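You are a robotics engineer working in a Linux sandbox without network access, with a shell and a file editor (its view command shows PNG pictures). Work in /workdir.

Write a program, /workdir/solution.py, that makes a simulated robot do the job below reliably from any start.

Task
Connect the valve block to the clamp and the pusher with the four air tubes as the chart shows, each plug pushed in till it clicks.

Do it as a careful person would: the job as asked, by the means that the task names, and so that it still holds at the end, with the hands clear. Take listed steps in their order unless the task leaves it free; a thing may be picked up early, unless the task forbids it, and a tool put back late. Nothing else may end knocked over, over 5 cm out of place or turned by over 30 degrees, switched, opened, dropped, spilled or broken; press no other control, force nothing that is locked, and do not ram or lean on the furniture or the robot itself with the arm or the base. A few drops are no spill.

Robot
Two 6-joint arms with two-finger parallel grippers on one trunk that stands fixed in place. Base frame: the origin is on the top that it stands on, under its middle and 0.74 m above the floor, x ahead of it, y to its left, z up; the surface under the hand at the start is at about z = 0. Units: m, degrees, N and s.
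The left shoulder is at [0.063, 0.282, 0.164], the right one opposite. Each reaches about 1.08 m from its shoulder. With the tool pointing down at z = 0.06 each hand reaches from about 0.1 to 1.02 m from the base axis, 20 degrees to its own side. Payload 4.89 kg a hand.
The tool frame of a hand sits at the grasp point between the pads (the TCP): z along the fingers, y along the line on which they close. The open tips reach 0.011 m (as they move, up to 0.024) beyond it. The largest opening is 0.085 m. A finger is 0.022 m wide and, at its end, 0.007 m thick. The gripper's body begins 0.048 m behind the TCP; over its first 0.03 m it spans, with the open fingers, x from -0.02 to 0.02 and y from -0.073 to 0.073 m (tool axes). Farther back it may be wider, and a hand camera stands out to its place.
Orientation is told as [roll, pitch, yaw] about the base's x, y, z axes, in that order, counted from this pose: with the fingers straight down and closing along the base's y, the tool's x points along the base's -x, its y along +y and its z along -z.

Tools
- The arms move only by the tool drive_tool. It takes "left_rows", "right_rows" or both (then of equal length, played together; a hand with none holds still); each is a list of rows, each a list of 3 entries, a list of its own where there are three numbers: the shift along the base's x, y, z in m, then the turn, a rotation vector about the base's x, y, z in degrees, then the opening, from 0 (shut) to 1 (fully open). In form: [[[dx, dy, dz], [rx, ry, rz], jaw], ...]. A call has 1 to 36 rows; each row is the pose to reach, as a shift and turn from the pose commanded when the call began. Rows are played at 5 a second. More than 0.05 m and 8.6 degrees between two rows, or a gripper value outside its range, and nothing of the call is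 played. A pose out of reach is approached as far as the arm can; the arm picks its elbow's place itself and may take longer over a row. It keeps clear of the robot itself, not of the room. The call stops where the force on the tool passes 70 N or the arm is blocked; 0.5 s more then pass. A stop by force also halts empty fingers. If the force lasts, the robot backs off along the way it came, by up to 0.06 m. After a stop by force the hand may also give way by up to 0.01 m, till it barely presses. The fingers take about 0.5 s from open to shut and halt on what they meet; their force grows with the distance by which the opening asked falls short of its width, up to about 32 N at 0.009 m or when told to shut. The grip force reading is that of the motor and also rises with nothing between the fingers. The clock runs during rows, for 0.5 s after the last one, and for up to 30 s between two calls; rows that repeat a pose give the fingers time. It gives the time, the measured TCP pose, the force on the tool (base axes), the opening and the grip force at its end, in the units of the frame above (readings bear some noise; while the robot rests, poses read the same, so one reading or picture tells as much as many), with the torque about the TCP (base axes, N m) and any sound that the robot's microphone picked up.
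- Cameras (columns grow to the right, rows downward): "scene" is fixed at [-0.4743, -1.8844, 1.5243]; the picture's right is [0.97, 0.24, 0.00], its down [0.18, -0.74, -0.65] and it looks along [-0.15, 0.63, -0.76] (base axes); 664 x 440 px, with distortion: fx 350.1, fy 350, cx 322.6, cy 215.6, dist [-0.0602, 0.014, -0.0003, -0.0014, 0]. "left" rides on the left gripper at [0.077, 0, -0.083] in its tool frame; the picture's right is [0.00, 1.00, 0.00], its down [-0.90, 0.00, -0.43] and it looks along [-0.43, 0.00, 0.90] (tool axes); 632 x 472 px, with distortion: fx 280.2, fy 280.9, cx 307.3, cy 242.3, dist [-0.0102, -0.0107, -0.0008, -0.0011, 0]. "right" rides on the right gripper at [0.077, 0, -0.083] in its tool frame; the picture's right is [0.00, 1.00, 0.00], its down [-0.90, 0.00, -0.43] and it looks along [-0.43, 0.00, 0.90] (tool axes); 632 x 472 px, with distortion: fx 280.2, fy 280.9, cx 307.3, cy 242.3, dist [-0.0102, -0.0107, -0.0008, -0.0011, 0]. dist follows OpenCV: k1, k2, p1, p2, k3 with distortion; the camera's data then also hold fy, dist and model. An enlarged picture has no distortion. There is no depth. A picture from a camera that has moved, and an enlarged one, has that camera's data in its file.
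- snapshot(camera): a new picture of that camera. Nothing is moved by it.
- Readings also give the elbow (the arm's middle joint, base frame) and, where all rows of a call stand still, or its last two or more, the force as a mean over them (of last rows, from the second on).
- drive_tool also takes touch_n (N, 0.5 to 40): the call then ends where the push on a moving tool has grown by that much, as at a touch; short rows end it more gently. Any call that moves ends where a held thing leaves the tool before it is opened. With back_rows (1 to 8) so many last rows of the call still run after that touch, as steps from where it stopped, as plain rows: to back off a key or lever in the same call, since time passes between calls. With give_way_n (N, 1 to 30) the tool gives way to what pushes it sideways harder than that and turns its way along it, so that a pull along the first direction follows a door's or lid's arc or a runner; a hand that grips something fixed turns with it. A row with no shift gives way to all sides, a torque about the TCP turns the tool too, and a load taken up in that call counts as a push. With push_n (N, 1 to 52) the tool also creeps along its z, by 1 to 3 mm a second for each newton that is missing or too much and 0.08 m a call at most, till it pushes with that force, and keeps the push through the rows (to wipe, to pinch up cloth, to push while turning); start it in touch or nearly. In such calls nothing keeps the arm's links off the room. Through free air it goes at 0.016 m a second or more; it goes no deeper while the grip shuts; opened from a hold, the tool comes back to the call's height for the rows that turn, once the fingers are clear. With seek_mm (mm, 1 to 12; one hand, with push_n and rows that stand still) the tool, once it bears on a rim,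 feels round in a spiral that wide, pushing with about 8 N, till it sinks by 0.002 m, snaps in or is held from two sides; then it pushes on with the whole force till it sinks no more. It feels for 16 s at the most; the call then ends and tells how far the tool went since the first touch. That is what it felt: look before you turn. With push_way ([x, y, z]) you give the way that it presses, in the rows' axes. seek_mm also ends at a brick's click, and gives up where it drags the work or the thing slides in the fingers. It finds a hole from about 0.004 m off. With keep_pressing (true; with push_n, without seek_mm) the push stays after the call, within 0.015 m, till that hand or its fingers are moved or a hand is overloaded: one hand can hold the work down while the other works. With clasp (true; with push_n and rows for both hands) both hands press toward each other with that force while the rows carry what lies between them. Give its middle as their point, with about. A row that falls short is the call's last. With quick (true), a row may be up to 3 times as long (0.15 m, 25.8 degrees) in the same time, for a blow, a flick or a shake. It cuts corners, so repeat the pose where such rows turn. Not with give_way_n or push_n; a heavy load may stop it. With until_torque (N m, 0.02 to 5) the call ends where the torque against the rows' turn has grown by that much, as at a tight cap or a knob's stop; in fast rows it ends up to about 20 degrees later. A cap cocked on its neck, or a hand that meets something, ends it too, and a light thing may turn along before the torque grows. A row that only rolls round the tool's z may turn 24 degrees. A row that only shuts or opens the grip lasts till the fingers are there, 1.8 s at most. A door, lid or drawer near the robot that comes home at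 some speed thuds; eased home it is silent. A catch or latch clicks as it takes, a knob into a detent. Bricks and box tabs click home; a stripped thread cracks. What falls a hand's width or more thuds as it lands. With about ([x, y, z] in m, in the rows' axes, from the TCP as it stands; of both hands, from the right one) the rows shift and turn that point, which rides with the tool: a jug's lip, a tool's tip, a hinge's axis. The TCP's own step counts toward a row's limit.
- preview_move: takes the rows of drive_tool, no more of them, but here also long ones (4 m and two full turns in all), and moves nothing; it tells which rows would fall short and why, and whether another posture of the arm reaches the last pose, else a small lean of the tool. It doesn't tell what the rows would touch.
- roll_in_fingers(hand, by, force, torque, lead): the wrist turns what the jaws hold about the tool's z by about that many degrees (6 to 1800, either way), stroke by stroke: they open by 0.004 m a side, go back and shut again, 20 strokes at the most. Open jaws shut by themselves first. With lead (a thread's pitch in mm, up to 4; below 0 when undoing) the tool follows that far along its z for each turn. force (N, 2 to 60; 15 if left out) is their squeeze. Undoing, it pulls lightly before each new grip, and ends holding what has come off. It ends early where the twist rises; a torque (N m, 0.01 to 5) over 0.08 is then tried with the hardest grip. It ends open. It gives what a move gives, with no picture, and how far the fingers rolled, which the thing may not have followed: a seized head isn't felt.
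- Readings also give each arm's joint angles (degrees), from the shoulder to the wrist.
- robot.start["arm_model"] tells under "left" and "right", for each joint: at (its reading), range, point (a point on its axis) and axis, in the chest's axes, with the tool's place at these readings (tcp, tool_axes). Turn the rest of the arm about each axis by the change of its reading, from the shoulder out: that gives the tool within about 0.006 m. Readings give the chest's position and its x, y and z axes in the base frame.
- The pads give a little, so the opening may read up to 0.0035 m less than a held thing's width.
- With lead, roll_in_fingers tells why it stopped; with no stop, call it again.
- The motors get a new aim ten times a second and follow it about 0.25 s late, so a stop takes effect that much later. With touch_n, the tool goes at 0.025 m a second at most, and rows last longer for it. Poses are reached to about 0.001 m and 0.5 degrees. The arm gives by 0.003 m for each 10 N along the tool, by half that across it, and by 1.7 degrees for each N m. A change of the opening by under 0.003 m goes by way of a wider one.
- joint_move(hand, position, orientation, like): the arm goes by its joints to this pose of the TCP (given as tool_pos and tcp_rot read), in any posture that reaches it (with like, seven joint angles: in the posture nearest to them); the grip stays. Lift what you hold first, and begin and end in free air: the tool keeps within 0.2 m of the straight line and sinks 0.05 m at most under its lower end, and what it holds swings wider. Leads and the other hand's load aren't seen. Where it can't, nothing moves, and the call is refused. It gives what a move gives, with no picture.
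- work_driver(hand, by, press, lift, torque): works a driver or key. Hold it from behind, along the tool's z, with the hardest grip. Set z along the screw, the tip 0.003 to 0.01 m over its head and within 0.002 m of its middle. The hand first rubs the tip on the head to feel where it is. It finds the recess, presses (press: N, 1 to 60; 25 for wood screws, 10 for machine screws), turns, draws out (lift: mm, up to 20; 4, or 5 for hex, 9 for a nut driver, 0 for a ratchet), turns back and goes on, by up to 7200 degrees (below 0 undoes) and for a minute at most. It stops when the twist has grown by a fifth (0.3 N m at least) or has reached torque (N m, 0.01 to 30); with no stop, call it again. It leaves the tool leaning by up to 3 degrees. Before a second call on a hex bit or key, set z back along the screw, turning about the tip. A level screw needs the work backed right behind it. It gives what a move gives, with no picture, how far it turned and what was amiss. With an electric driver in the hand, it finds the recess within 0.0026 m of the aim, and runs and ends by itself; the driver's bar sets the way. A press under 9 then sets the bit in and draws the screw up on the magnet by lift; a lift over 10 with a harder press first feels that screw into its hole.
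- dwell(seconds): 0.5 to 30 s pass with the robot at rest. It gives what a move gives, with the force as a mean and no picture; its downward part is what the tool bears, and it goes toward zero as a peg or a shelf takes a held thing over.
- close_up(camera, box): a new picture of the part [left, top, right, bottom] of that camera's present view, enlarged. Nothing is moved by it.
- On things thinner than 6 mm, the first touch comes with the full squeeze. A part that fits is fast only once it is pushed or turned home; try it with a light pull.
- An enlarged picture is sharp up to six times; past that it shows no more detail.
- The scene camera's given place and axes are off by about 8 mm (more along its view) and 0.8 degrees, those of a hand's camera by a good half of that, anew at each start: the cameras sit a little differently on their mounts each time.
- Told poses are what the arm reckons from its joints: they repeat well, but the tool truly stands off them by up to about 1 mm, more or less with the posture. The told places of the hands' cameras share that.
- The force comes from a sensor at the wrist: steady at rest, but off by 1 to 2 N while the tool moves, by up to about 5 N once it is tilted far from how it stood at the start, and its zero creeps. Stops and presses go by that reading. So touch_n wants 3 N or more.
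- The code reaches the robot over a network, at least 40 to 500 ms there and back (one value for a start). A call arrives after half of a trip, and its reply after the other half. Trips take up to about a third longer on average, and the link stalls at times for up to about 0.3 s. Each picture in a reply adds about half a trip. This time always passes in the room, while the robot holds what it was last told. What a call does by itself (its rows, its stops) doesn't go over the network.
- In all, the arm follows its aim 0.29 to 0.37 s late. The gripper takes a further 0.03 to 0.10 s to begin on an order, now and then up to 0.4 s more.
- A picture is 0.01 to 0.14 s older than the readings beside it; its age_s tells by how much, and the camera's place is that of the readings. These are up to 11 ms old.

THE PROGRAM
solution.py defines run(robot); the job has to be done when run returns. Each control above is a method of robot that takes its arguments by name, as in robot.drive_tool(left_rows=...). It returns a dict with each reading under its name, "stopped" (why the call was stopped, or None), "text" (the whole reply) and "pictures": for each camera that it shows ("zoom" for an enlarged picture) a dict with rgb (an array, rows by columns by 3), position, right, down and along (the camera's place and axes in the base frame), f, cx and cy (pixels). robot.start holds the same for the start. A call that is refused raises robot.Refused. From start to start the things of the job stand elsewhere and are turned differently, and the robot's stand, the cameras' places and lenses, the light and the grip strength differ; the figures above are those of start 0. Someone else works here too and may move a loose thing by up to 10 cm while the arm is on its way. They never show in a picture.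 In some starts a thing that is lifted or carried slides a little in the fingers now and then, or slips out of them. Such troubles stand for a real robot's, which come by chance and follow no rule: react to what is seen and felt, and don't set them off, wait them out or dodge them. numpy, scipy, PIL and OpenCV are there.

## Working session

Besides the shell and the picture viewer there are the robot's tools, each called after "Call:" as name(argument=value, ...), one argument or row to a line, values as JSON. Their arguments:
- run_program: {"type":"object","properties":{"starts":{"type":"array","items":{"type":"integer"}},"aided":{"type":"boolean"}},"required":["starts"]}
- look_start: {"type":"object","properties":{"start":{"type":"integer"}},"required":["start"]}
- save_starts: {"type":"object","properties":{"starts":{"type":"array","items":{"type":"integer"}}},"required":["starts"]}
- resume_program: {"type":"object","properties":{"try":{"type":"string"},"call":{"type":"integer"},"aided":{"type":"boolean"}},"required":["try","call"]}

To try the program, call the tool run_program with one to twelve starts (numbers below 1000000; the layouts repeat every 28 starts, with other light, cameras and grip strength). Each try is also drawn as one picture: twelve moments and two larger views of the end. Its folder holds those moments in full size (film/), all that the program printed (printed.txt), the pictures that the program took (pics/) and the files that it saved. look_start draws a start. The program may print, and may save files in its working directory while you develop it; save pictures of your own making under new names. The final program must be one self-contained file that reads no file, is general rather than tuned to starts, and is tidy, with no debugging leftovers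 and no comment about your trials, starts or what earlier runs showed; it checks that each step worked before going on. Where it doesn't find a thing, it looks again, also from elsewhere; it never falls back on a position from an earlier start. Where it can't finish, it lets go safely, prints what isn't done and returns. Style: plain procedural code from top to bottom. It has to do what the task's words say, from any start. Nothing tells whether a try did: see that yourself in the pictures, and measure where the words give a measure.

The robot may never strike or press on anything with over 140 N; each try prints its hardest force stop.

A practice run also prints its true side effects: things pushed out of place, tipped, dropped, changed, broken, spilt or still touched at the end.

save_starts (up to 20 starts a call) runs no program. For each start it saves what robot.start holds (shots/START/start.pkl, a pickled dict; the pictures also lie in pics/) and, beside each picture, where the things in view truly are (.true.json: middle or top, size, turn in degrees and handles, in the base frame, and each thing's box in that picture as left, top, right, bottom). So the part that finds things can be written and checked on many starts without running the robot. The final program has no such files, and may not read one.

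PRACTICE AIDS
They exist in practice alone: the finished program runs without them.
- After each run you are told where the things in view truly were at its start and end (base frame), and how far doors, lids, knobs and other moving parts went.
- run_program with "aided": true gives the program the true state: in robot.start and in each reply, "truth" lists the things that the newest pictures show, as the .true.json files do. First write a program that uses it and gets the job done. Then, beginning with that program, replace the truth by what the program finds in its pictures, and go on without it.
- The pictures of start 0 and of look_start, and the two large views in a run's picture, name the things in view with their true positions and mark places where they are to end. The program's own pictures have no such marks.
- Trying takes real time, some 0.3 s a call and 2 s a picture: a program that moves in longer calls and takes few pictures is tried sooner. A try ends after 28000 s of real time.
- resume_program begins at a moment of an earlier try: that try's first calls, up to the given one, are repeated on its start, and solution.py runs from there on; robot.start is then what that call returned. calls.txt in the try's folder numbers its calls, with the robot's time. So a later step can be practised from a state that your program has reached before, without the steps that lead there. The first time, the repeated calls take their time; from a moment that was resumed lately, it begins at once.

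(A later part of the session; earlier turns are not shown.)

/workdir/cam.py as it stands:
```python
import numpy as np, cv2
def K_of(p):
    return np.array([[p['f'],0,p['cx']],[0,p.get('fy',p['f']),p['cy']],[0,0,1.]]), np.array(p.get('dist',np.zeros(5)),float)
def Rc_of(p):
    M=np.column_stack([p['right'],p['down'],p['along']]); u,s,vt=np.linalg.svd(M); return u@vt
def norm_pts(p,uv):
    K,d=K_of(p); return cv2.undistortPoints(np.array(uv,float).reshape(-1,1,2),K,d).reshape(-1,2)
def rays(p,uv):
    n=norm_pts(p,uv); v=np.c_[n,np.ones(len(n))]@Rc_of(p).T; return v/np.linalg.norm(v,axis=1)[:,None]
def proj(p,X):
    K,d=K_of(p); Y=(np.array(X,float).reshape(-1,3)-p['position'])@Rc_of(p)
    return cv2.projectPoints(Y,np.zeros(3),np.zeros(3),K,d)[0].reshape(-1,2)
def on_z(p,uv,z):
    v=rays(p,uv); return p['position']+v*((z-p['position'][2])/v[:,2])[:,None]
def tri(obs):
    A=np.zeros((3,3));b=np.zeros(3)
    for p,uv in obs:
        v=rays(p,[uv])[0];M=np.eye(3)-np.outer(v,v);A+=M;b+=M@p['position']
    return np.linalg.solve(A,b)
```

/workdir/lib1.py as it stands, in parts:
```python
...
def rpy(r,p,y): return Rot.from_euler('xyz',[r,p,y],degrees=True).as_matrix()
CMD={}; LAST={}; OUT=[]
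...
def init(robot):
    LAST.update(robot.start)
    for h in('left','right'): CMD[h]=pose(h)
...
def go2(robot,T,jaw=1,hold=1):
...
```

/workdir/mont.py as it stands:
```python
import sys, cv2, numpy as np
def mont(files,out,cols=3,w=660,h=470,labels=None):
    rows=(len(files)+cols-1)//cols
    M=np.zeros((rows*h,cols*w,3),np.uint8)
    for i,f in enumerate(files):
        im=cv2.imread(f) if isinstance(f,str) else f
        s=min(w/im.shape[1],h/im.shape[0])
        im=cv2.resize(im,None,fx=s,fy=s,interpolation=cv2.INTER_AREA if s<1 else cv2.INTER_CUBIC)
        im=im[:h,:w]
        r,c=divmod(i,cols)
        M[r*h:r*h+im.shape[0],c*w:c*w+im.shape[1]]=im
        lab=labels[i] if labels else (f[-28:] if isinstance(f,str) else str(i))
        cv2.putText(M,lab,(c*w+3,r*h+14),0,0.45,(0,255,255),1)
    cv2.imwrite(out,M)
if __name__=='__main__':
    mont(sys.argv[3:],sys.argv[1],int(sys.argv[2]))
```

Call:
run_program(
  starts=[0,1,2,3,4,5,6,7,8,9,10,11],
  aided=true,
)

```text
start 0: the program ran to its end; ended at 16 s after 18 calls; force stops 0; side effects: none; picture: runs/008_start0/film.png
truly, at the start (base frame, m): blue air tube middle [0.222, -0.033, 0.006]; blue tube plug middle [0.328, -0.067, 0.007], turned -62.0 degrees; blue tube plug middle [0.263, 0.073, 0.007], turned -66.0 degrees; blue air tube middle [0.194, -0.249, 0.003]; blue tube plug middle [0.247, -0.35, 0.007], turned -108.0 degrees; blue tube plug middle [0.296, -0.198, 0.007], turned -108.0 degrees; black air tube middle [0.214, 0.389, 0.003]; black tube plug middle [0.279, 0.296, 0.007], turned -101.0 degrees; black air tube middle [0.233, -0.06, 0.003]; black tube plug middle [0.305, -0.145, 0.007], turned -93.0 degrees; black tube plug middle [0.322, 0.009, 0.007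], turned -97.0 degrees; tubing chart middle [0.66, 0.028, 0.133], turned -87.0 degrees
truly, at the end (base frame, m): blue air tube middle [0.222, -0.033, 0.006]; blue tube plug middle [0.328, -0.067, 0.007], turned -62.0 degrees; blue tube plug middle [0.263, 0.073, 0.007], turned -66.0 degrees; blue air tube middle [0.194, -0.249, 0.003]; blue tube plug middle [0.247, -0.35, 0.007], turned -108.0 degrees; blue tube plug middle [0.296, -0.198, 0.007], turned -108.0 degrees; black air tube middle [0.214, 0.389, 0.003]; black tube plug middle [0.279, 0.296, 0.007], turned -101.0 degrees; black tube plug middle [0.309, 0.453, 0.007], turned -101.0 degrees; black air tube middle [0.233, -0.06, 0.003]; black tube plug middle [0.305, -0.145, 0.007], turned -93.0 degrees; black tube plug middle [0.322, 0.009, 0.007], turned -97.0 degrees; tubing chart middle [0.66, 0.028, 0.133], turned -87.0 degrees; parts bin middle [0.65, -0.45, 0.063], turned -93.0 degrees

start 1: the program ran to its end; ended at 14 s after 18 calls; force stops 0; side effects: none; picture: runs/008_start1/film.png
truly, at the start (base frame, m): blue air tube middle [0.192, 0.057, 0.003]; blue tube plug middle [0.226, -0.037, 0.007], turned -112.0 degrees; blue tube plug middle [0.293, 0.056, 0.007], turned -139.0 degrees; blue air tube middle [0.178, -0.266, 0.003]; blue tube plug middle [0.228, -0.369, 0.007], turned -109.0 degrees; blue tube plug middle [0.281, -0.218, 0.007], turned -109.0 degrees; black air tube middle [0.147, 0.194, 0.003]; black tube plug middle [0.243, 0.208, 0.007], turned -30.0 degrees; black tube plug middle [0.169, 0.295, 0.007], turned -59.0 degrees; black air tube middle [0.176, 0.006, 0.006]; black tube plug middle [0.211, -0.103, 0.007], turned -118.0 degrees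; black tube plug middle [0.282, 0.036, 0.007], turned -122.0 degrees; parts bin middle [0.6, -0.55, 0.063], turned -93.0 degrees; tubing chart middle [0.605, -0.107, 0.133], turned -93.0 degrees
truly, at the end (base frame, m): blue air tube middle [0.192, 0.057, 0.003]; blue tube plug middle [0.226, -0.037, 0.007], turned -112.0 degrees; blue tube plug middle [0.293, 0.056, 0.007], turned -139.0 degrees; blue air tube middle [0.178, -0.266, 0.003]; blue tube plug middle [0.228, -0.369, 0.007], turned -109.0 degrees; blue tube plug middle [0.281, -0.218, 0.007], turned -109.0 degrees; black air tube middle [0.147, 0.194, 0.003]; black tube plug middle [0.243, 0.208, 0.007], turned -30.0 degrees; black tube plug middle [0.169, 0.295, 0.007], turned -59.0 degrees; black air tube middle [0.176, 0.006, 0.006]; black tube plug middle [0.211, -0.103, 0.007], turned -118.0 degrees; black tube plug middle [0.282, 0.036, 0.007], turned -122.0 degrees; tubing chart middle [0.605, -0.107, 0.133], turned -93.0 degrees
short left [0.29, 0.15, 0.24] [0.2957 0.1526 0.2391] stopped in row 5 (left hand): the arm was blocked (forearm on something outside); the commanded pose is now the measured one
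short right [0.29, -0.15, 0.24] [ 0.2928 -0.1518  0.2399] stopped in row 5 (left hand): the arm was blocked (forearm on something outside); the commanded pose is now the measured one
short left [0.3, 0.15, 0.17] [0.2988 0.1527 0.2242] stopped in row 3 (left hand): the arm was blocked (forearm on something outside); the commanded pose is now the measured one
short right [0.3, -0.15, 0.17] [ 0.2975 -0.1522  0.2217] stopped in row 3 (left hand): the arm was blocked (forearm on something outside); the commanded pose is now the measured one
short left [0.32, 0.17, 0.19] [0.3188 0.1728 0.2441] None
short right [0.32, -0.17, 0.19] [ 0.3169 -0.172   0.2448] None
short left [0.32, 0.2, 0.19] [0.3193 0.2028 0.2443] None
short right [0.32, -0.2, 0.19] [ 0.3163 -0.2016  0.2441] None

start 2: the program ran to its end; ended at 22 s after 18 calls; force stops 0; side effects: none; picture: runs/008_start2/film.png
truly, at the start (base frame, m): blue air tube middle [0.207, 0.115, 0.003]; blue tube plug middle [0.275, 0.028, 0.007], turned -95.0 degrees; blue tube plug middle [0.3, 0.18, 0.007], turned -99.0 degrees; blue air tube middle [0.185, -0.319, 0.003]; blue tube plug middle [0.294, -0.353, 0.007], turned -63.0 degrees; black air tube middle [0.244, 0.303, 0.003]; black tube plug middle [0.348, 0.257, 0.007], turned -69.0 degrees; black air tube middle [0.262, -0.065, 0.003]; black tube plug middle [0.341, -0.146, 0.007], turned -91.0 degrees; black tube plug middle [0.345, 0.014, 0.007], turned -90.0 degrees; tubing chart middle [0.662, 0.101, 0.133], turned -92.0 degrees
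truly, at the end (base frame, m): blue air tube middle [0.207, 0.115, 0.003]; blue tube plug middle [0.275, 0.028, 0.007], turned -95.0 degrees; blue tube plug middle [0.3, 0.18, 0.007], turned -99.0 degrees; blue air tube middle [0.185, -0.319, 0.003]; blue tube plug middle [0.294, -0.353, 0.007], turned -63.0 degrees; blue tube plug middle [0.22, -0.211, 0.007], turned -63.0 degrees; black air tube middle [0.244, 0.303, 0.003]; black tube plug middle [0.348, 0.257, 0.007], turned -69.0 degrees; black tube plug middle [0.291, 0.406, 0.007], turned -69.0 degrees; black air tube middle [0.262, -0.065, 0.003]; black tube plug middle [0.341, -0.146, 0.007], turned -91.0 degrees; black tube plug middle [0.345, 0.014, 0.007], turned -90.0 degrees; tubing chart middle [0.662, 0.101, 0.133], turned -92.0 degrees; parts bin middle [0.65, -0.45, 0.063], turned -93.0 degrees

start 3: the program ran to its end; ended at 17 s after 18 calls; force stops 0; side effects: none; picture: runs/008_start3/film.png
truly, at the start (base frame, m): blue air tube middle [0.261, 0.117, 0.003]; blue tube plug middle [0.349, 0.045, 0.007], turned -85.0 degrees; blue tube plug middle [0.335, 0.204, 0.007], turned -85.0 degrees; blue tube plug middle [0.244, -0.257, 0.007], turned -57.0 degrees; black air tube middle [0.252, 0.225, 0.006]; black tube plug middle [0.344, 0.165, 0.008], turned -78.0 degrees; black tube plug middle [0.322, 0.304, 0.007], turned -90.0 degrees; black air tube middle [0.242, -0.068, 0.003]; black tube plug middle [0.302, -0.165, 0.007], turned -104.0 degrees; black tube plug middle [0.34, -0.009, 0.007], turned -104.0 degrees; tubing chart middle [0.635, 0.095, 0.133], turned -94.0 degrees
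truly, at the end (base frame, m): blue air tube middle [0.261, 0.117, 0.003]; blue tube plug middle [0.349, 0.045, 0.007], turned -85.0 degrees; blue tube plug middle [0.335, 0.204, 0.007], turned -85.0 degrees; blue air tube middle [0.132, -0.234, 0.003]; blue tube plug middle [0.244, -0.257, 0.007], turned -57.0 degrees; black air tube middle [0.252, 0.225, 0.006]; black tube plug middle [0.344, 0.165, 0.008], turned -78.0 degrees; black tube plug middle [0.322, 0.304, 0.007], turned -90.0 degrees; black air tube middle [0.242, -0.068, 0.003]; black tube plug middle [0.302, -0.165, 0.007], turned -104.0 degrees; black tube plug middle [0.34, -0.009, 0.007], turned -104.0 degrees; tubing chart middle [0.635, 0.095, 0.133], turned -94.0 degrees; parts bin middle [0.65, -0.45, 0.063], turned -93.0 degrees

start 4: the program ran to its end; ended at 18 s after 18 calls; force stops 0; side effects: none; picture: runs/008_start4/film.png
truly, at the start (base frame, m): blue tube plug middle [0.312, 0.184, 0.007], turned -111.0 degrees; blue air tube middle [0.238, -0.271, 0.003]; blue tube plug middle [0.283, -0.376, 0.007], turned -112.0 degrees; blue tube plug middle [0.344, -0.227, 0.007], turned -112.0 degrees; black tube plug middle [0.289, -0.172, 0.007], turned -89.0 degrees; black tube plug middle [0.287, -0.012, 0.007], turned -89.0 degrees; tubing chart middle [0.64, 0.167, 0.133], turned -83.0 degrees; parts bin middle [0.65, -0.45, 0.063], turned -93.0 degrees
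truly, at the end (base frame, m): blue air tube middle [0.207, 0.139, 0.003]; blue tube plug middle [0.254, 0.035, 0.007], turned -111.0 degrees; blue tube plug middle [0.312, 0.184, 0.007], turned -111.0 degrees; blue air tube middle [0.238, -0.271, 0.003]; blue tube plug middle [0.283, -0.376, 0.007], turned -112.0 degrees; blue tube plug middle [0.344, -0.227, 0.007], turned -112.0 degrees; black air tube middle [0.259, 0.429, 0.003]; black tube plug middle [0.28, 0.317, 0.007], turned -125.0 degrees; black tube plug middle [0.371, 0.448, 0.007], turned -125.0 degrees; black air tube middle [0.207, -0.093, 0.003]; black tube plug middle [0.289, -0.172, 0.007], turned -89.0 degrees; black tube plug middle [0.287, -0.012, 0.007], turned -89.0 degrees; tubing chart middle [0.64, 0.167, 0.133], turned -83.0 degrees; parts bin middle [0.65, -0.45, 0.063], turned -93.0 degrees

start 5: the program ran to its end; ended at 20 s after 18 calls; force stops 0; side effects: none; picture: runs/008_start5/film.png
truly, at the start (base frame, m): blue air tube middle [0.222, 0.139, 0.003]; blue tube plug middle [0.324, 0.089, 0.007], turned -72.0 degrees; blue tube plug middle [0.274, 0.24, 0.007], turned -72.0 degrees; blue air tube middle [0.28, -0.361, 0.003]; blue tube plug middle [0.379, -0.418, 0.007], turned -75.0 degrees; blue tube plug middle [0.338, -0.263, 0.007], turned -75.0 degrees; black air tube middle [0.227, 0.419, 0.003]; black tube plug middle [0.337, 0.446, 0.007], turned -121.0 degrees; black air tube middle [0.235, -0.049, 0.003]; black tube plug middle [0.33, 0.013, 0.007], turned -101.0 degrees; tubing chart middle [0.66, -0.029, 0.133], turned -87.0 degrees; parts bin middle [0.65, -0.45, 0.063], turned -93.0 degrees
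truly, at the end (base frame, m): blue air tube middle [0.222, 0.139, 0.003]; blue tube plug middle [0.324, 0.089, 0.007], turned -72.0 degrees; blue tube plug middle [0.274, 0.24, 0.007], turned -72.0 degrees; blue air tube middle [0.28, -0.361, 0.003]; blue tube plug middle [0.379, -0.418, 0.007], turned -75.0 degrees; blue tube plug middle [0.338, -0.263, 0.007], turned -75.0 degrees; black air tube middle [0.227, 0.419, 0.003]; black tube plug middle [0.255, 0.308, 0.007], turned -121.0 degrees; black tube plug middle [0.337, 0.446, 0.007], turned -121.0 degrees; black air tube middle [0.235, -0.049, 0.003]; black tube plug middle [0.299, -0.143, 0.007], turned -101.0 degrees; black tube plug middle [0.33, 0.013, 0.007], turned -101.0 degrees; tubing chart middle [0.66, -0.029, 0.133], turned -87.0 degrees; parts bin middle [0.65, -0.45, 0.063], turned -93.0 degrees

start 6: the program ran to its end; ended at 18 s after 18 calls; force stops 0; side effects: none; picture: runs/008_start6/film.png
truly, at the start (base frame, m): blue air tube middle [0.247, 0.13, 0.003]; blue tube plug middle [0.328, 0.049, 0.007], turned -90.0 degrees; blue tube plug middle [0.329, 0.209, 0.007], turned -90.0 degrees; blue air tube middle [0.284, -0.315, 0.003]; blue tube plug middle [0.382, -0.374, 0.007], turned -76.0 degrees; blue tube plug middle [0.344, -0.218, 0.007], turned -76.0 degrees; black air tube middle [0.253, 0.346, 0.003]; black tube plug middle [0.347, 0.281, 0.007], turned -80.0 degrees; black tube plug middle [0.319, 0.439, 0.007], turned -80.0 degrees; black tube plug middle [0.305, -0.165, 0.007], turned -82.0 degrees; black tube plug middle [0.284, -0.006, 0.007], turned -82.0 degrees; tubing chart middle [0.646, -0.014, 0.133], turned -96.0 degrees;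 parts bin middle [0.65, -0.45, 0.063], turned -93.0 degrees
truly, at the end (base frame, m): blue air tube middle [0.247, 0.13, 0.003]; blue tube plug middle [0.328, 0.049, 0.007], turned -90.0 degrees; blue tube plug middle [0.329, 0.209, 0.007], turned -90.0 degrees; blue air tube middle [0.284, -0.315, 0.003]; blue tube plug middle [0.382, -0.374, 0.007], turned -76.0 degrees; blue tube plug middle [0.344, -0.218, 0.007], turned -76.0 degrees; black air tube middle [0.253, 0.346, 0.003]; black tube plug middle [0.347, 0.281, 0.007], turned -80.0 degrees; black tube plug middle [0.319, 0.439, 0.007], turned -80.0 degrees; black air tube middle [0.214, -0.096, 0.003]; black tube plug middle [0.305, -0.165, 0.007], turned -82.0 degrees; black tube plug middle [0.284, -0.006, 0.007], turned -82.0 degrees; tubing chart middle [0.646, -0.014, 0.133], turned -96.0 degrees; parts bin middle [0.65, -0.45, 0.063], turned -93.0 degrees

start 7: the program ran to its end; ended at 14 s after 18 calls; force stops 0; side effects: none; picture: runs/008_start7/film.png
truly, at the start (base frame, m): blue air tube middle [0.226, 0.102, 0.003]; blue tube plug middle [0.296, 0.01, 0.007], turned -99.0 degrees; blue tube plug middle [0.316, 0.164, 0.007], turned -103.0 degrees; blue air tube middle [0.204, -0.218, 0.003]; blue tube plug middle [0.254, -0.32, 0.007], turned -110.0 degrees; blue tube plug middle [0.308, -0.17, 0.007], turned -110.0 degrees; black air tube middle [0.245, 0.359, 0.003]; black tube plug middle [0.354, 0.327, 0.007], turned -62.0 degrees; black air tube middle [0.211, -0.024, 0.006]; black tube plug middle [0.3, -0.093, 0.007], turned -83.0 degrees; black tube plug middle [0.284, 0.062, 0.008], turned -85.0 degrees; tubing chart middle [0.641, 0.172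, 0.133], turned -87.0 degrees
truly, at the end (base frame, m): blue air tube middle [0.226, 0.102, 0.003]; blue tube plug middle [0.296, 0.01, 0.007], turned -99.0 degrees; blue tube plug middle [0.316, 0.164, 0.007], turned -103.0 degrees; blue air tube middle [0.204, -0.218, 0.003]; blue tube plug middle [0.254, -0.32, 0.007], turned -110.0 degrees; blue tube plug middle [0.308, -0.17, 0.007], turned -110.0 degrees; black air tube middle [0.245, 0.359, 0.003]; black tube plug middle [0.354, 0.327, 0.007], turned -62.0 degrees; black tube plug middle [0.278, 0.468, 0.007], turned -62.0 degrees; black air tube middle [0.211, -0.024, 0.006]; black tube plug middle [0.3, -0.093, 0.007], turned -83.0 degrees; black tube plug middle [0.284, 0.062, 0.008], turned -85.0 degrees; tubing chart middle [0.641, 0.172, 0.133], turned -87.0 degrees; parts bin middle [0.65, -0.4, 0.063], turned -93.0 degrees

start 8: the program ran to its end; ended at 12 s after 18 calls; force stops 0; side effects: none; picture: runs/008_start8/film.png
truly, at the start (base frame, m): blue air tube middle [0.209, 0.139, 0.006]; blue tube plug middle [0.287, 0.047, 0.009], turned -98.0 degrees; blue tube plug middle [0.29, 0.224, 0.007], turned -88.0 degrees; blue air tube middle [0.219, -0.334, 0.003]; blue tube plug middle [0.312, -0.4, 0.007], turned -81.0 degrees; blue tube plug middle [0.286, -0.242, 0.007], turned -81.0 degrees; black air tube middle [0.225, 0.375, 0.003]; black tube plug middle [0.285, 0.278, 0.007], turned -104.0 degrees; black tube plug middle [0.323, 0.433, 0.007], turned -104.0 degrees; black air tube middle [0.253, 0.01, 0.003]; black tube plug middle [0.316, -0.085, 0.007], turned -102.0 degrees; black tube plug middle [0.348, 0.072, 0.007], turned -102.0 degrees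; tubing chart middle [0.618, -0.025, 0.133], turned -90.0 degrees; parts bin middle [0.65, -0.45, 0.063], turned -93.0 degrees
truly, at the end (base frame, m): blue air tube middle [0.209, 0.139, 0.006]; blue tube plug middle [0.287, 0.047, 0.009], turned -98.0 degrees; blue tube plug middle [0.29, 0.224, 0.007], turned -88.0 degrees; blue air tube middle [0.219, -0.334, 0.003]; blue tube plug middle [0.312, -0.4, 0.007], turned -81.0 degrees; blue tube plug middle [0.286, -0.242, 0.007], turned -81.0 degrees; black air tube middle [0.225, 0.375, 0.003]; black tube plug middle [0.285, 0.278, 0.007], turned -104.0 degrees; black tube plug middle [0.323, 0.433, 0.007], turned -104.0 degrees; black air tube middle [0.253, 0.01, 0.003]; black tube plug middle [0.316, -0.085, 0.007], turned -102.0 degrees; black tube plug middle [0.348, 0.072, 0.007], turned -102.0 degrees; tubing chart middle [0.618, -0.025, 0.133], turned -90.0 degrees; parts bin middle [0.65, -0.45, 0.063], turned -93.0 degrees

start 9: the program ran to its end; ended at 20 s after 18 calls; force stops 0; side effects: none; picture: runs/008_start9/film.png
truly, at the start (base frame, m): blue air tube middle [0.251, 0.132, 0.003]; blue tube plug middle [0.325, 0.045, 0.007], turned -95.0 degrees; blue tube plug middle [0.339, 0.205, 0.007], turned -95.0 degrees; blue air tube middle [0.169, -0.304, 0.003]; blue tube plug middle [0.282, -0.319, 0.007], turned -53.0 degrees; blue tube plug middle [0.187, -0.191, 0.007], turned -53.0 degrees; black air tube middle [0.229, 0.346, 0.003]; black tube plug middle [0.301, 0.258, 0.007], turned -96.0 degrees; black tube plug middle [0.318, 0.417, 0.007], turned -96.0 degrees; black air tube middle [0.235, -0.072, 0.003]; black tube plug middle [0.305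, -0.162, 0.007], turned -97.0 degrees; black tube plug middle [0.326, -0.004, 0.007], turned -98.0 degrees; tubing chart middle [0.651, 0.094, 0.133], turned -94.0 degrees
truly, at the end (base frame, m): blue air tube middle [0.251, 0.132, 0.003]; blue tube plug middle [0.325, 0.045, 0.007], turned -95.0 degrees; blue tube plug middle [0.339, 0.205, 0.007], turned -95.0 degrees; blue air tube middle [0.169, -0.304, 0.003]; blue tube plug middle [0.282, -0.319, 0.007], turned -53.0 degrees; blue tube plug middle [0.187, -0.191, 0.007], turned -53.0 degrees; black air tube middle [0.229, 0.346, 0.003]; black tube plug middle [0.301, 0.258, 0.007], turned -96.0 degrees; black tube plug middle [0.318, 0.417, 0.007], turned -96.0 degrees; black air tube middle [0.235, -0.072, 0.003]; black tube plug middle [0.305, -0.162, 0.007], turned -97.0 degrees; black tube plug middle [0.326, -0.004, 0.007], turned -98.0 degrees; tubing chart middle [0.651, 0.094, 0.133], turned -94.0 degrees; parts bin middle [0.65, -0.45, 0.063], turned -93.0 degrees

start 10: the program ran to its end; ended at 18 s after 18 calls; force stops 0; side effects: none; picture: runs/008_start10/film.png
truly, at the start (base frame, m): blue air tube middle [0.234, 0.046, 0.006]; blue tube plug middle [0.337, -0.001, 0.007], turned -68.0 degrees; blue air tube middle [0.254, -0.136, 0.003]; blue tube plug middle [0.364, -0.144, 0.007], turned -140.0 degrees; black air tube middle [0.254, 0.176, 0.003]; black tube plug middle [0.34, 0.102, 0.007], turned -86.0 degrees; black tube plug middle [0.329, 0.261, 0.007], turned -86.0 degrees; black air tube middle [0.277, -0.121, 0.006]; black tube plug middle [0.344, -0.207, 0.007], turned -95.0 degrees; black tube plug middle [0.371, -0.061, 0.007],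 turned -102.0 degrees; tubing chart middle [0.662, -0.142, 0.133], turned -88.0 degrees; parts bin middle [0.65, -0.5, 0.063], turned -93.0 degrees
truly, at the end (base frame, m): blue air tube middle [0.234, 0.046, 0.006]; blue tube plug middle [0.337, -0.001, 0.007], turned -68.0 degrees; blue tube plug middle [0.281, 0.154, 0.009], turned -66.0 degrees; blue air tube middle [0.254, -0.136, 0.003]; blue tube plug middle [0.252, -0.25, 0.007], turned -138.0 degrees; blue tube plug middle [0.364, -0.144, 0.007], turned -140.0 degrees; black air tube middle [0.254, 0.176, 0.003]; black tube plug middle [0.34, 0.102, 0.007], turned -86.0 degrees; black tube plug middle [0.329, 0.261, 0.007], turned -86.0 degrees; black air tube middle [0.277, -0.121, 0.006]; black tube plug middle [0.344, -0.207, 0.007], turned -95.0 degrees; black tube plug middle [0.371, -0.061, 0.007], turned -102.0 degrees; tubing chart middle [0.662, -0.142, 0.133], turned -88.0 degrees

start 11: the program ran to its end; ended at 12 s after 18 calls; force stops 0; side effects: none; picture: runs/008_start11/film.png
truly, at the start (base frame, m): blue air tube middle [0.118, 0.138, 0.003]; blue tube plug middle [0.171, 0.037, 0.007], turned -106.0 degrees; blue tube plug middle [0.221, 0.192, 0.007], turned -106.0 degrees; blue air tube middle [0.122, -0.189, 0.003]; blue tube plug middle [0.239, -0.17, 0.007], turned -123.0 degrees; black air tube middle [0.081, 0.155, 0.006]; black tube plug middle [0.189, 0.132, 0.008], turned -58.0 degrees; black tube plug middle [0.116, 0.257, 0.007], turned -66.0 degrees; black air tube middle [0.121, -0.141, 0.006]; black tube plug middle [0.205, -0.218, 0.007], turned -88.0 degrees; black tube plug middle [0.199, -0.061, 0.007], turned -90.0 degrees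; tubing chart middle [0.547, -0.108, 0.133], turned -86.0 degrees; parts bin middle [0.55, -0.5, 0.063], turned -93.0 degrees
truly, at the end (base frame, m): blue air tube middle [0.118, 0.138, 0.003]; blue tube plug middle [0.171, 0.037, 0.007], turned -106.0 degrees; blue tube plug middle [0.221, 0.192, 0.007], turned -106.0 degrees; blue air tube middle [0.122, -0.189, 0.003]; blue tube plug middle [0.14, -0.298, 0.007], turned -123.0 degrees; blue tube plug middle [0.239, -0.17, 0.007], turned -123.0 degrees; black air tube middle [0.081, 0.155, 0.006]; black tube plug middle [0.189, 0.132, 0.008], turned -58.0 degrees; black tube plug middle [0.116, 0.257, 0.007], turned -66.0 degrees; black air tube middle [0.121, -0.141, 0.006]; black tube plug middle [0.205, -0.218, 0.007], turned -88.0 degrees; black tube plug middle [0.199, -0.061, 0.007], turned -90.0 degrees; tubing chart middle [0.547, -0.108, 0.133], turned -86.0 degrees; parts bin middle [0.55, -0.5, 0.063], turned -93.0 degrees
```

```bash
cd /workdir; python3 - <<'E'
import pickle
for s in (0,1):
  out=pickle.load(open(f'runs/008_start{s}/out.pkl','rb'))
  for h,r,z in out[::2]: print(s,r['left_tool_pos'],r['left_elbow'],r['left_joint angles'],r['right_elbow'],r['left_contact_force'])
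E
python3 mont.py tmp/a.png 3 shots/{1,11,18,20,21,24}/pics/000_scene.png
```

```text
0 [0.3596, 0.1999, 0.2999] [-0.0819, 0.4509, 0.564] [15.1, -20.0, 0.0, 113.1, 93.3, 89.9, 15.3] [-0.0821, -0.4509, 0.564] [0.4, -0.3, 0.0]
0 [0.3302, 0.1698, 0.2401] [-0.005, 0.433, 0.584] [17.4, -8.9, 0.0, 111.2, 83.2, 84.4, 16.6] [-0.0071, -0.4331, 0.584] [0.8, 0.6, 1.0]
0 [0.29, 0.1502, 0.2405] [-0.1, 0.507, 0.5481] [30.8, -25.3, 0.0, 127.7, 110.9, 94.8, 30.4] [-0.0989, -0.508, 0.548] [-0.4, 0.2, -0.6]
0 [0.3, 0.1504, 0.1706] [-0.0739, 0.5031, 0.559] [34.3, -21.7, 0.0, 140.7, 135.9, 101.1, 32.7] [-0.072, -0.502, 0.56] [-0.9, -1.1, -0.5]
0 [0.3199, 0.1699, 0.1903] [-0.1069, 0.474, 0.551] [20.3, -24.3, 0.0, 135.1, 120.5, 87.6, -14.6] [-0.1083, -0.4741, 0.551] [-0.3, -0.4, -0.4]
0 [0.32, 0.2001, 0.1899] [-0.1, 0.4788, 0.553] [22.6, -23.6, 0.0, 134.0, 117.1, 97.2, 47.2] [-0.1, -0.4789, 0.553] [-0.4, -0.8, -0.3]
1 [0.3601, 0.1994, 0.3] [-0.0809, 0.451, 0.564] [15.2, -19.8, 0.0, 113.0, 93.3, 90.0, 15.3] [-0.0809, -0.4509, 0.564] [0.3, -0.4, 0.4]
1 [0.3301, 0.1701, 0.24] [-0.006, 0.433, 0.5839] [17.2, -9.1, 0.0, 111.4, 83.2, 84.1, 16.1] [-0.0059, -0.433, 0.5839] [0.9, 0.0, 0.7]
1 [0.2957, 0.1526, 0.2391] [-0.093, 0.496, 0.5528] [28.9, -23.7, 0.0, 126.0, 108.0, 93.4, 29.0] [-0.096, -0.499, 0.552] [-0.1, -0.2, 0.0]
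1 [0.2988, 0.1527, 0.2242] [-0.09, 0.496, 0.554] [29.3, -23.3, 0.0, 128.5, 112.3, 94.2, 29.3] [-0.093, -0.499, 0.552] [-0.3, -0.3, -0.3]
1 [0.3188, 0.1728, 0.2441] [-0.0771, 0.4679, 0.5632] [22.1, -20.0, 0.0, 121.0, 99.4, 90.5, -12.7] [-0.08, -0.47, 0.562] [0.2, -0.7, 0.0]
1 [0.3193, 0.2028, 0.2443] [-0.108, 0.46, 0.5531] [15.6, -23.9, 0.0, 123.3, 97.9, 88.7, 40.8] [-0.1109, -0.4629, 0.551] [0.5, -0.5, 0.5]
```

View /workdir/runs/008_start1/film.png

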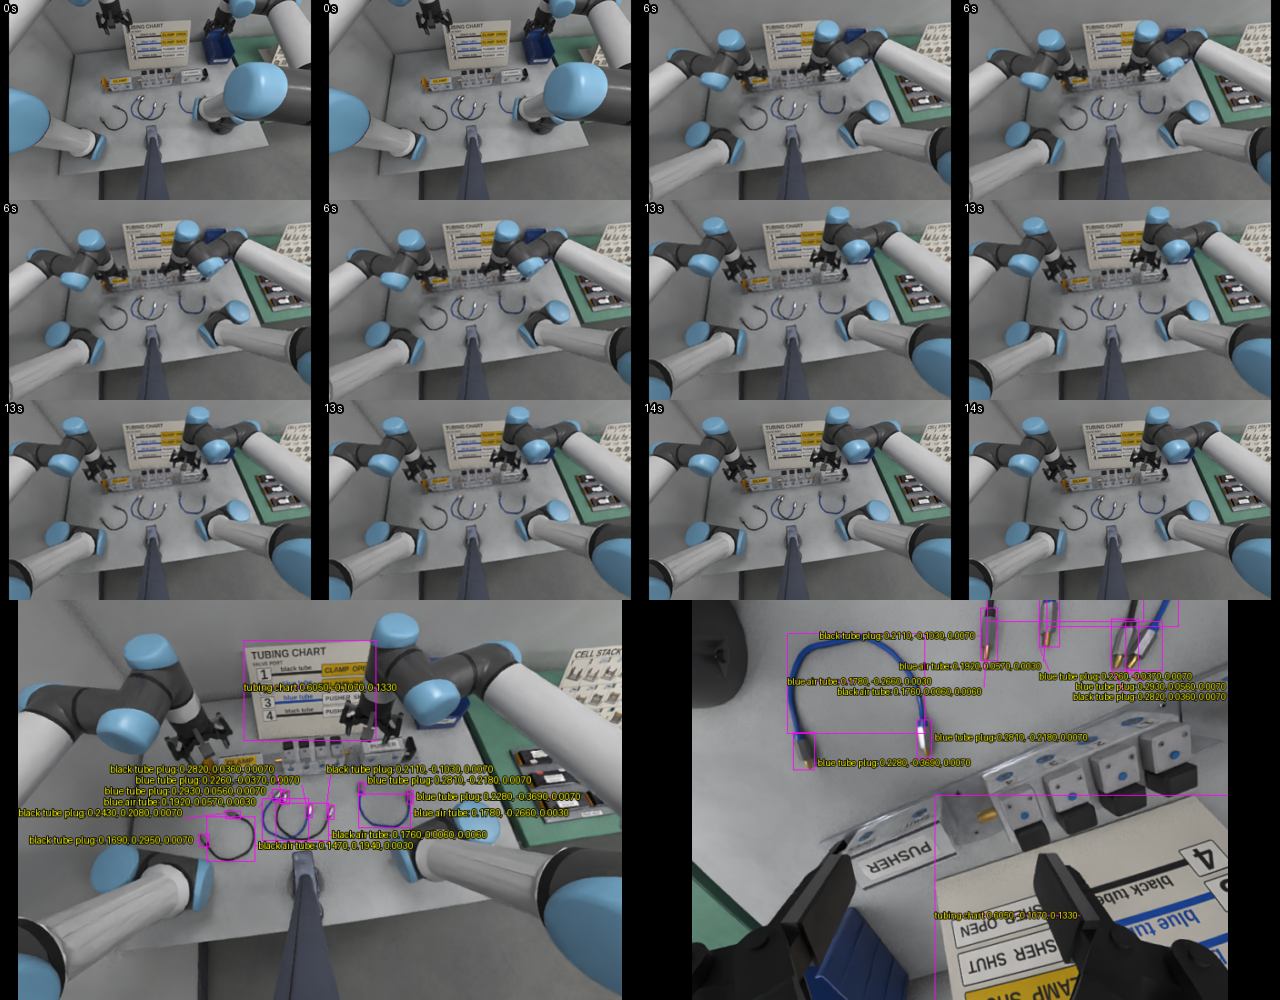

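```bash
cd /workdir; python3 - <<'E'
import pickle,numpy as np
from cam import *
from mont import mont
d=pickle.load(open('shots/0/start.pkl','rb'))
print(on_z(d['pictures']['left'],[(497,295),(572,0),(280,296)],0))
ims=[];labs=[]
for s in (4,11):
  out=pickle.load(open(f'runs/008_start{s}/out.pkl','rb'))
  for i in (2,3,4,5,6,7): ims.append(list(out[i][2]['pictures'].values())[0]['rgb'][...,::-1].copy()); labs.append(f'{s} {i}')
mont(ims,'tmp/a.png',4,500,375,labs)
E
cat lib1.py > solution.py; cat >> solution.py <<'E'
def run(robot):
    init(robot)
    go2(robot,{'left':([0.42,0.35,0.5],rpy(0,0,0)),'right':([0.42,-0.2,0.25],rpy(0,0,0))})
    print(LAST['text'])
    h='right'; p0,Rr=CMD[h]
    def pv(p,R):
        w=list(Rot.from_matrix(R@Rr.T).as_rotvec(degrees=True))
        try: return robot.preview_move(**{h+'_rows':[[list(np.array([p[0],p[1],0.15])-p0),w,0.4],[list(np.array(p)-p0),w,0.4]]})
        except robot.Refused as e: return {'text':'REF '+str(e)}
    print(pv([0.2,-0.4,0.0265],rpy(0,-10,0)))
    print(pv([0.4,-0.4,0.0265],rpy(0,-10,0)))
    res=[]
    for pit in(0,-10):
      for yaw in (-90,0,45,90):
        for ang in (0,45):
          for r in (0.22,0.25,0.28,0.31):
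            p=[0.06+r*np.cos(np.radians(ang)),-0.42+r*np.sin(np.radians(ang)),0.0265]
            t=pv(p,rpy(0,pit,yaw))['text']; res.append((pit,yaw,ang,r,t))
    for y in (0.0,0.15,0.25,0.3,0.35,0.4,0.45):
      for x in (0.12,0.16,0.2,0.25,0.3,0.38):
            t=pv([x,y,0.0265],rpy(0,-10,0))['text']; res.append((x,y,t))
    pickle.dump(res,open('out.pkl','wb'))
E
```

```text
[[0.7835893  0.64132488 0.        ]
 [0.35510415 0.61594994 0.        ]
 [0.78596666 0.24751272 0.        ]]
```

Call:
run_program(
  starts=[0],
  aided=true,
)

```text
start 0: the program ran to its end; ended at 30 s after 109 calls; force stops 0; side effects: none; picture: runs/009_start0/film.png
truly, at the start (base frame, m): blue air tube middle [0.222, -0.033, 0.006]; blue tube plug middle [0.328, -0.067, 0.007], turned -62.0 degrees; blue tube plug middle [0.263, 0.073, 0.007], turned -66.0 degrees; blue air tube middle [0.194, -0.249, 0.003]; blue tube plug middle [0.247, -0.35, 0.007], turned -108.0 degrees; blue tube plug middle [0.296, -0.198, 0.007], turned -108.0 degrees; black air tube middle [0.214, 0.389, 0.003]; black tube plug middle [0.279, 0.296, 0.007], turned -101.0 degrees; black air tube middle [0.233, -0.06, 0.003]; black tube plug middle [0.305, -0.145, 0.007], turned -93.0 degrees; black tube plug middle [0.322, 0.009, 0.007], turned -97.0 degrees; tubing chart middle [0.66, 0.028, 0.133], turned -87.0 degrees
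truly, at the end (base frame, m): blue air tube middle [0.222, -0.033, 0.006]; blue tube plug middle [0.328, -0.067, 0.007], turned -62.0 degrees; blue tube plug middle [0.263, 0.073, 0.007], turned -66.0 degrees; blue air tube middle [0.194, -0.249, 0.003]; blue tube plug middle [0.247, -0.35, 0.007], turned -108.0 degrees; blue tube plug middle [0.296, -0.198, 0.007], turned -108.0 degrees; black air tube middle [0.233, -0.06, 0.003]; black tube plug middle [0.305, -0.145, 0.007], turned -93.0 degrees; black tube plug middle [0.322, 0.009, 0.007], turned -97.0 degrees; tubing chart middle [0.66, 0.028, 0.133], turned -87.0 degrees; parts bin middle [0.65, -0.45, 0.063], turned -93.0 degrees
art', 'centre': [0.66, 0.028, 0.133], 'size': [0.42, 0.193, 0.265], 'yaw': -87.0, 'tilt': 0, 'foot_top_z': [0.0, 0.265]}, {'name': 'parts bin', 'centre': [0.65, -0.45, 0.063], 'size': [0.15, 0.235, 0.125], 'yaw': -93.0, 'tilt': 0, 'foot_top_z': [0.0, 0.125], 'handles': [[0.536, -0.444, 0.065]]}], 'pictures': {}}
{'stopped': None, 'text': 'every row is in reach', 'every row is in reach': '', 'truth': [{'name': 'blue air tube', 'centre': [0.222, -0.033, 0.006], 'corners': [[0.182, 0.008, 0.006], [0.22, -0.088, 0.007], [0.309, -0.077, 0.007], [0.243, 0.064, 0.007]], 'top_z': 0.009}, {'name': 'blue tube plug', 'centre': [0.328, -0.067, 0.007], 'size': [0.017, 0.015, 0.047], 'yaw': -62.0, 'tilt': 90, 'foot_top_z': [0.0, 0.015]}, {'name': 'blue tube plug', 'centre': [0.263, 0.073, 0.007], 'size': [0.017, 0.015, 0.047], 'yaw': -66.0, 'tilt': 90, 'foot_top_z': [0.0, 0.015]}, {'name': 'blue air tube', 'centre': [0.194, -0.249, 0.003], 'corners': [[0.158, -0.295, 0.003], [0.226, -0.343, 0.007], [0.276, -0.191, 0.007], [0.193, -0.191, 0.003]], 'top_z': 0.007}, {'name': 'blue tube plug', 'centre':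 [0.247, -0.35, 0.007], 'size': [0.017, 0.015, 0.047], 'yaw': -108.0, 'tilt': 90, 'foot_top_z': [0.0, 0.015]}, {'name': 'blue tube plug', 'centre': [0.296, -0.198, 0.007], 'size': [0.017, 0.015, 0.047], 'yaw': -108.0, 'tilt': 90, 'foot_top_z': [0.0, 0.015]}, {'name': 'black air tube', 'centre': [0.214, 0.389, 0.003], 'corners': [[0.183, 0.347, 0.003], [0.258, 0.3, 0.007], [0.288, 0.457, 0.007], [0.211, 0.45, 0.003]], 'top_z': 0.007}, {'name': 'black tube plug', 'centre': [0.279, 0.296, 0.007], 'size': [0.017, 0.015, 0.047], 'yaw': -101.0, 'tilt': 90, 'foot_top_z': [0.0, 0.015]}, {'name': 'black air tube', 'centre': [0.233, -0.06, 0.003], 'corners': [[0.204, -0.105, 0.003], [0.284, -0.143, 0.007], [0.301, 0.011, 0.007], [0.22, -0.005, 0.003]], 'top_z': 0.007}, {'name': 'black tube plug', 'centre': [0.305, -0.145, 0.007], 'size': [0.017, 0.015, 0.047], 'yaw': -93.0, 'tilt': 90, 'foot_top_z': [0.0, 0.015]}, {'name': 'black tube plug', 'centre': [0.322, 0.009, 0.007], 'size': [0.017, 0.015, 0.047], 'yaw': -97.0, 'tilt': 90, 'foot_top_z': [0.0, 0.015]}, {'name': 'tubing chart', 'centre': [0.66, 0.028, 0.133], 'size': [0.42, 0.193, 0.265], 'yaw': -87.0, 'tilt': 0, 'foot_top_z': [0.0, 0.265]}, {'name': 'parts bin', 'centre': [0.65, -0.45, 0.063], 'size': [0.15, 0.235, 0.125], 'yaw': -93.0, 'tilt': 0, 'foot_top_z': [0.0, 0.125], 'handles': [[0.536, -0.444, 0.065]]}], 'pictures': {}}
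```

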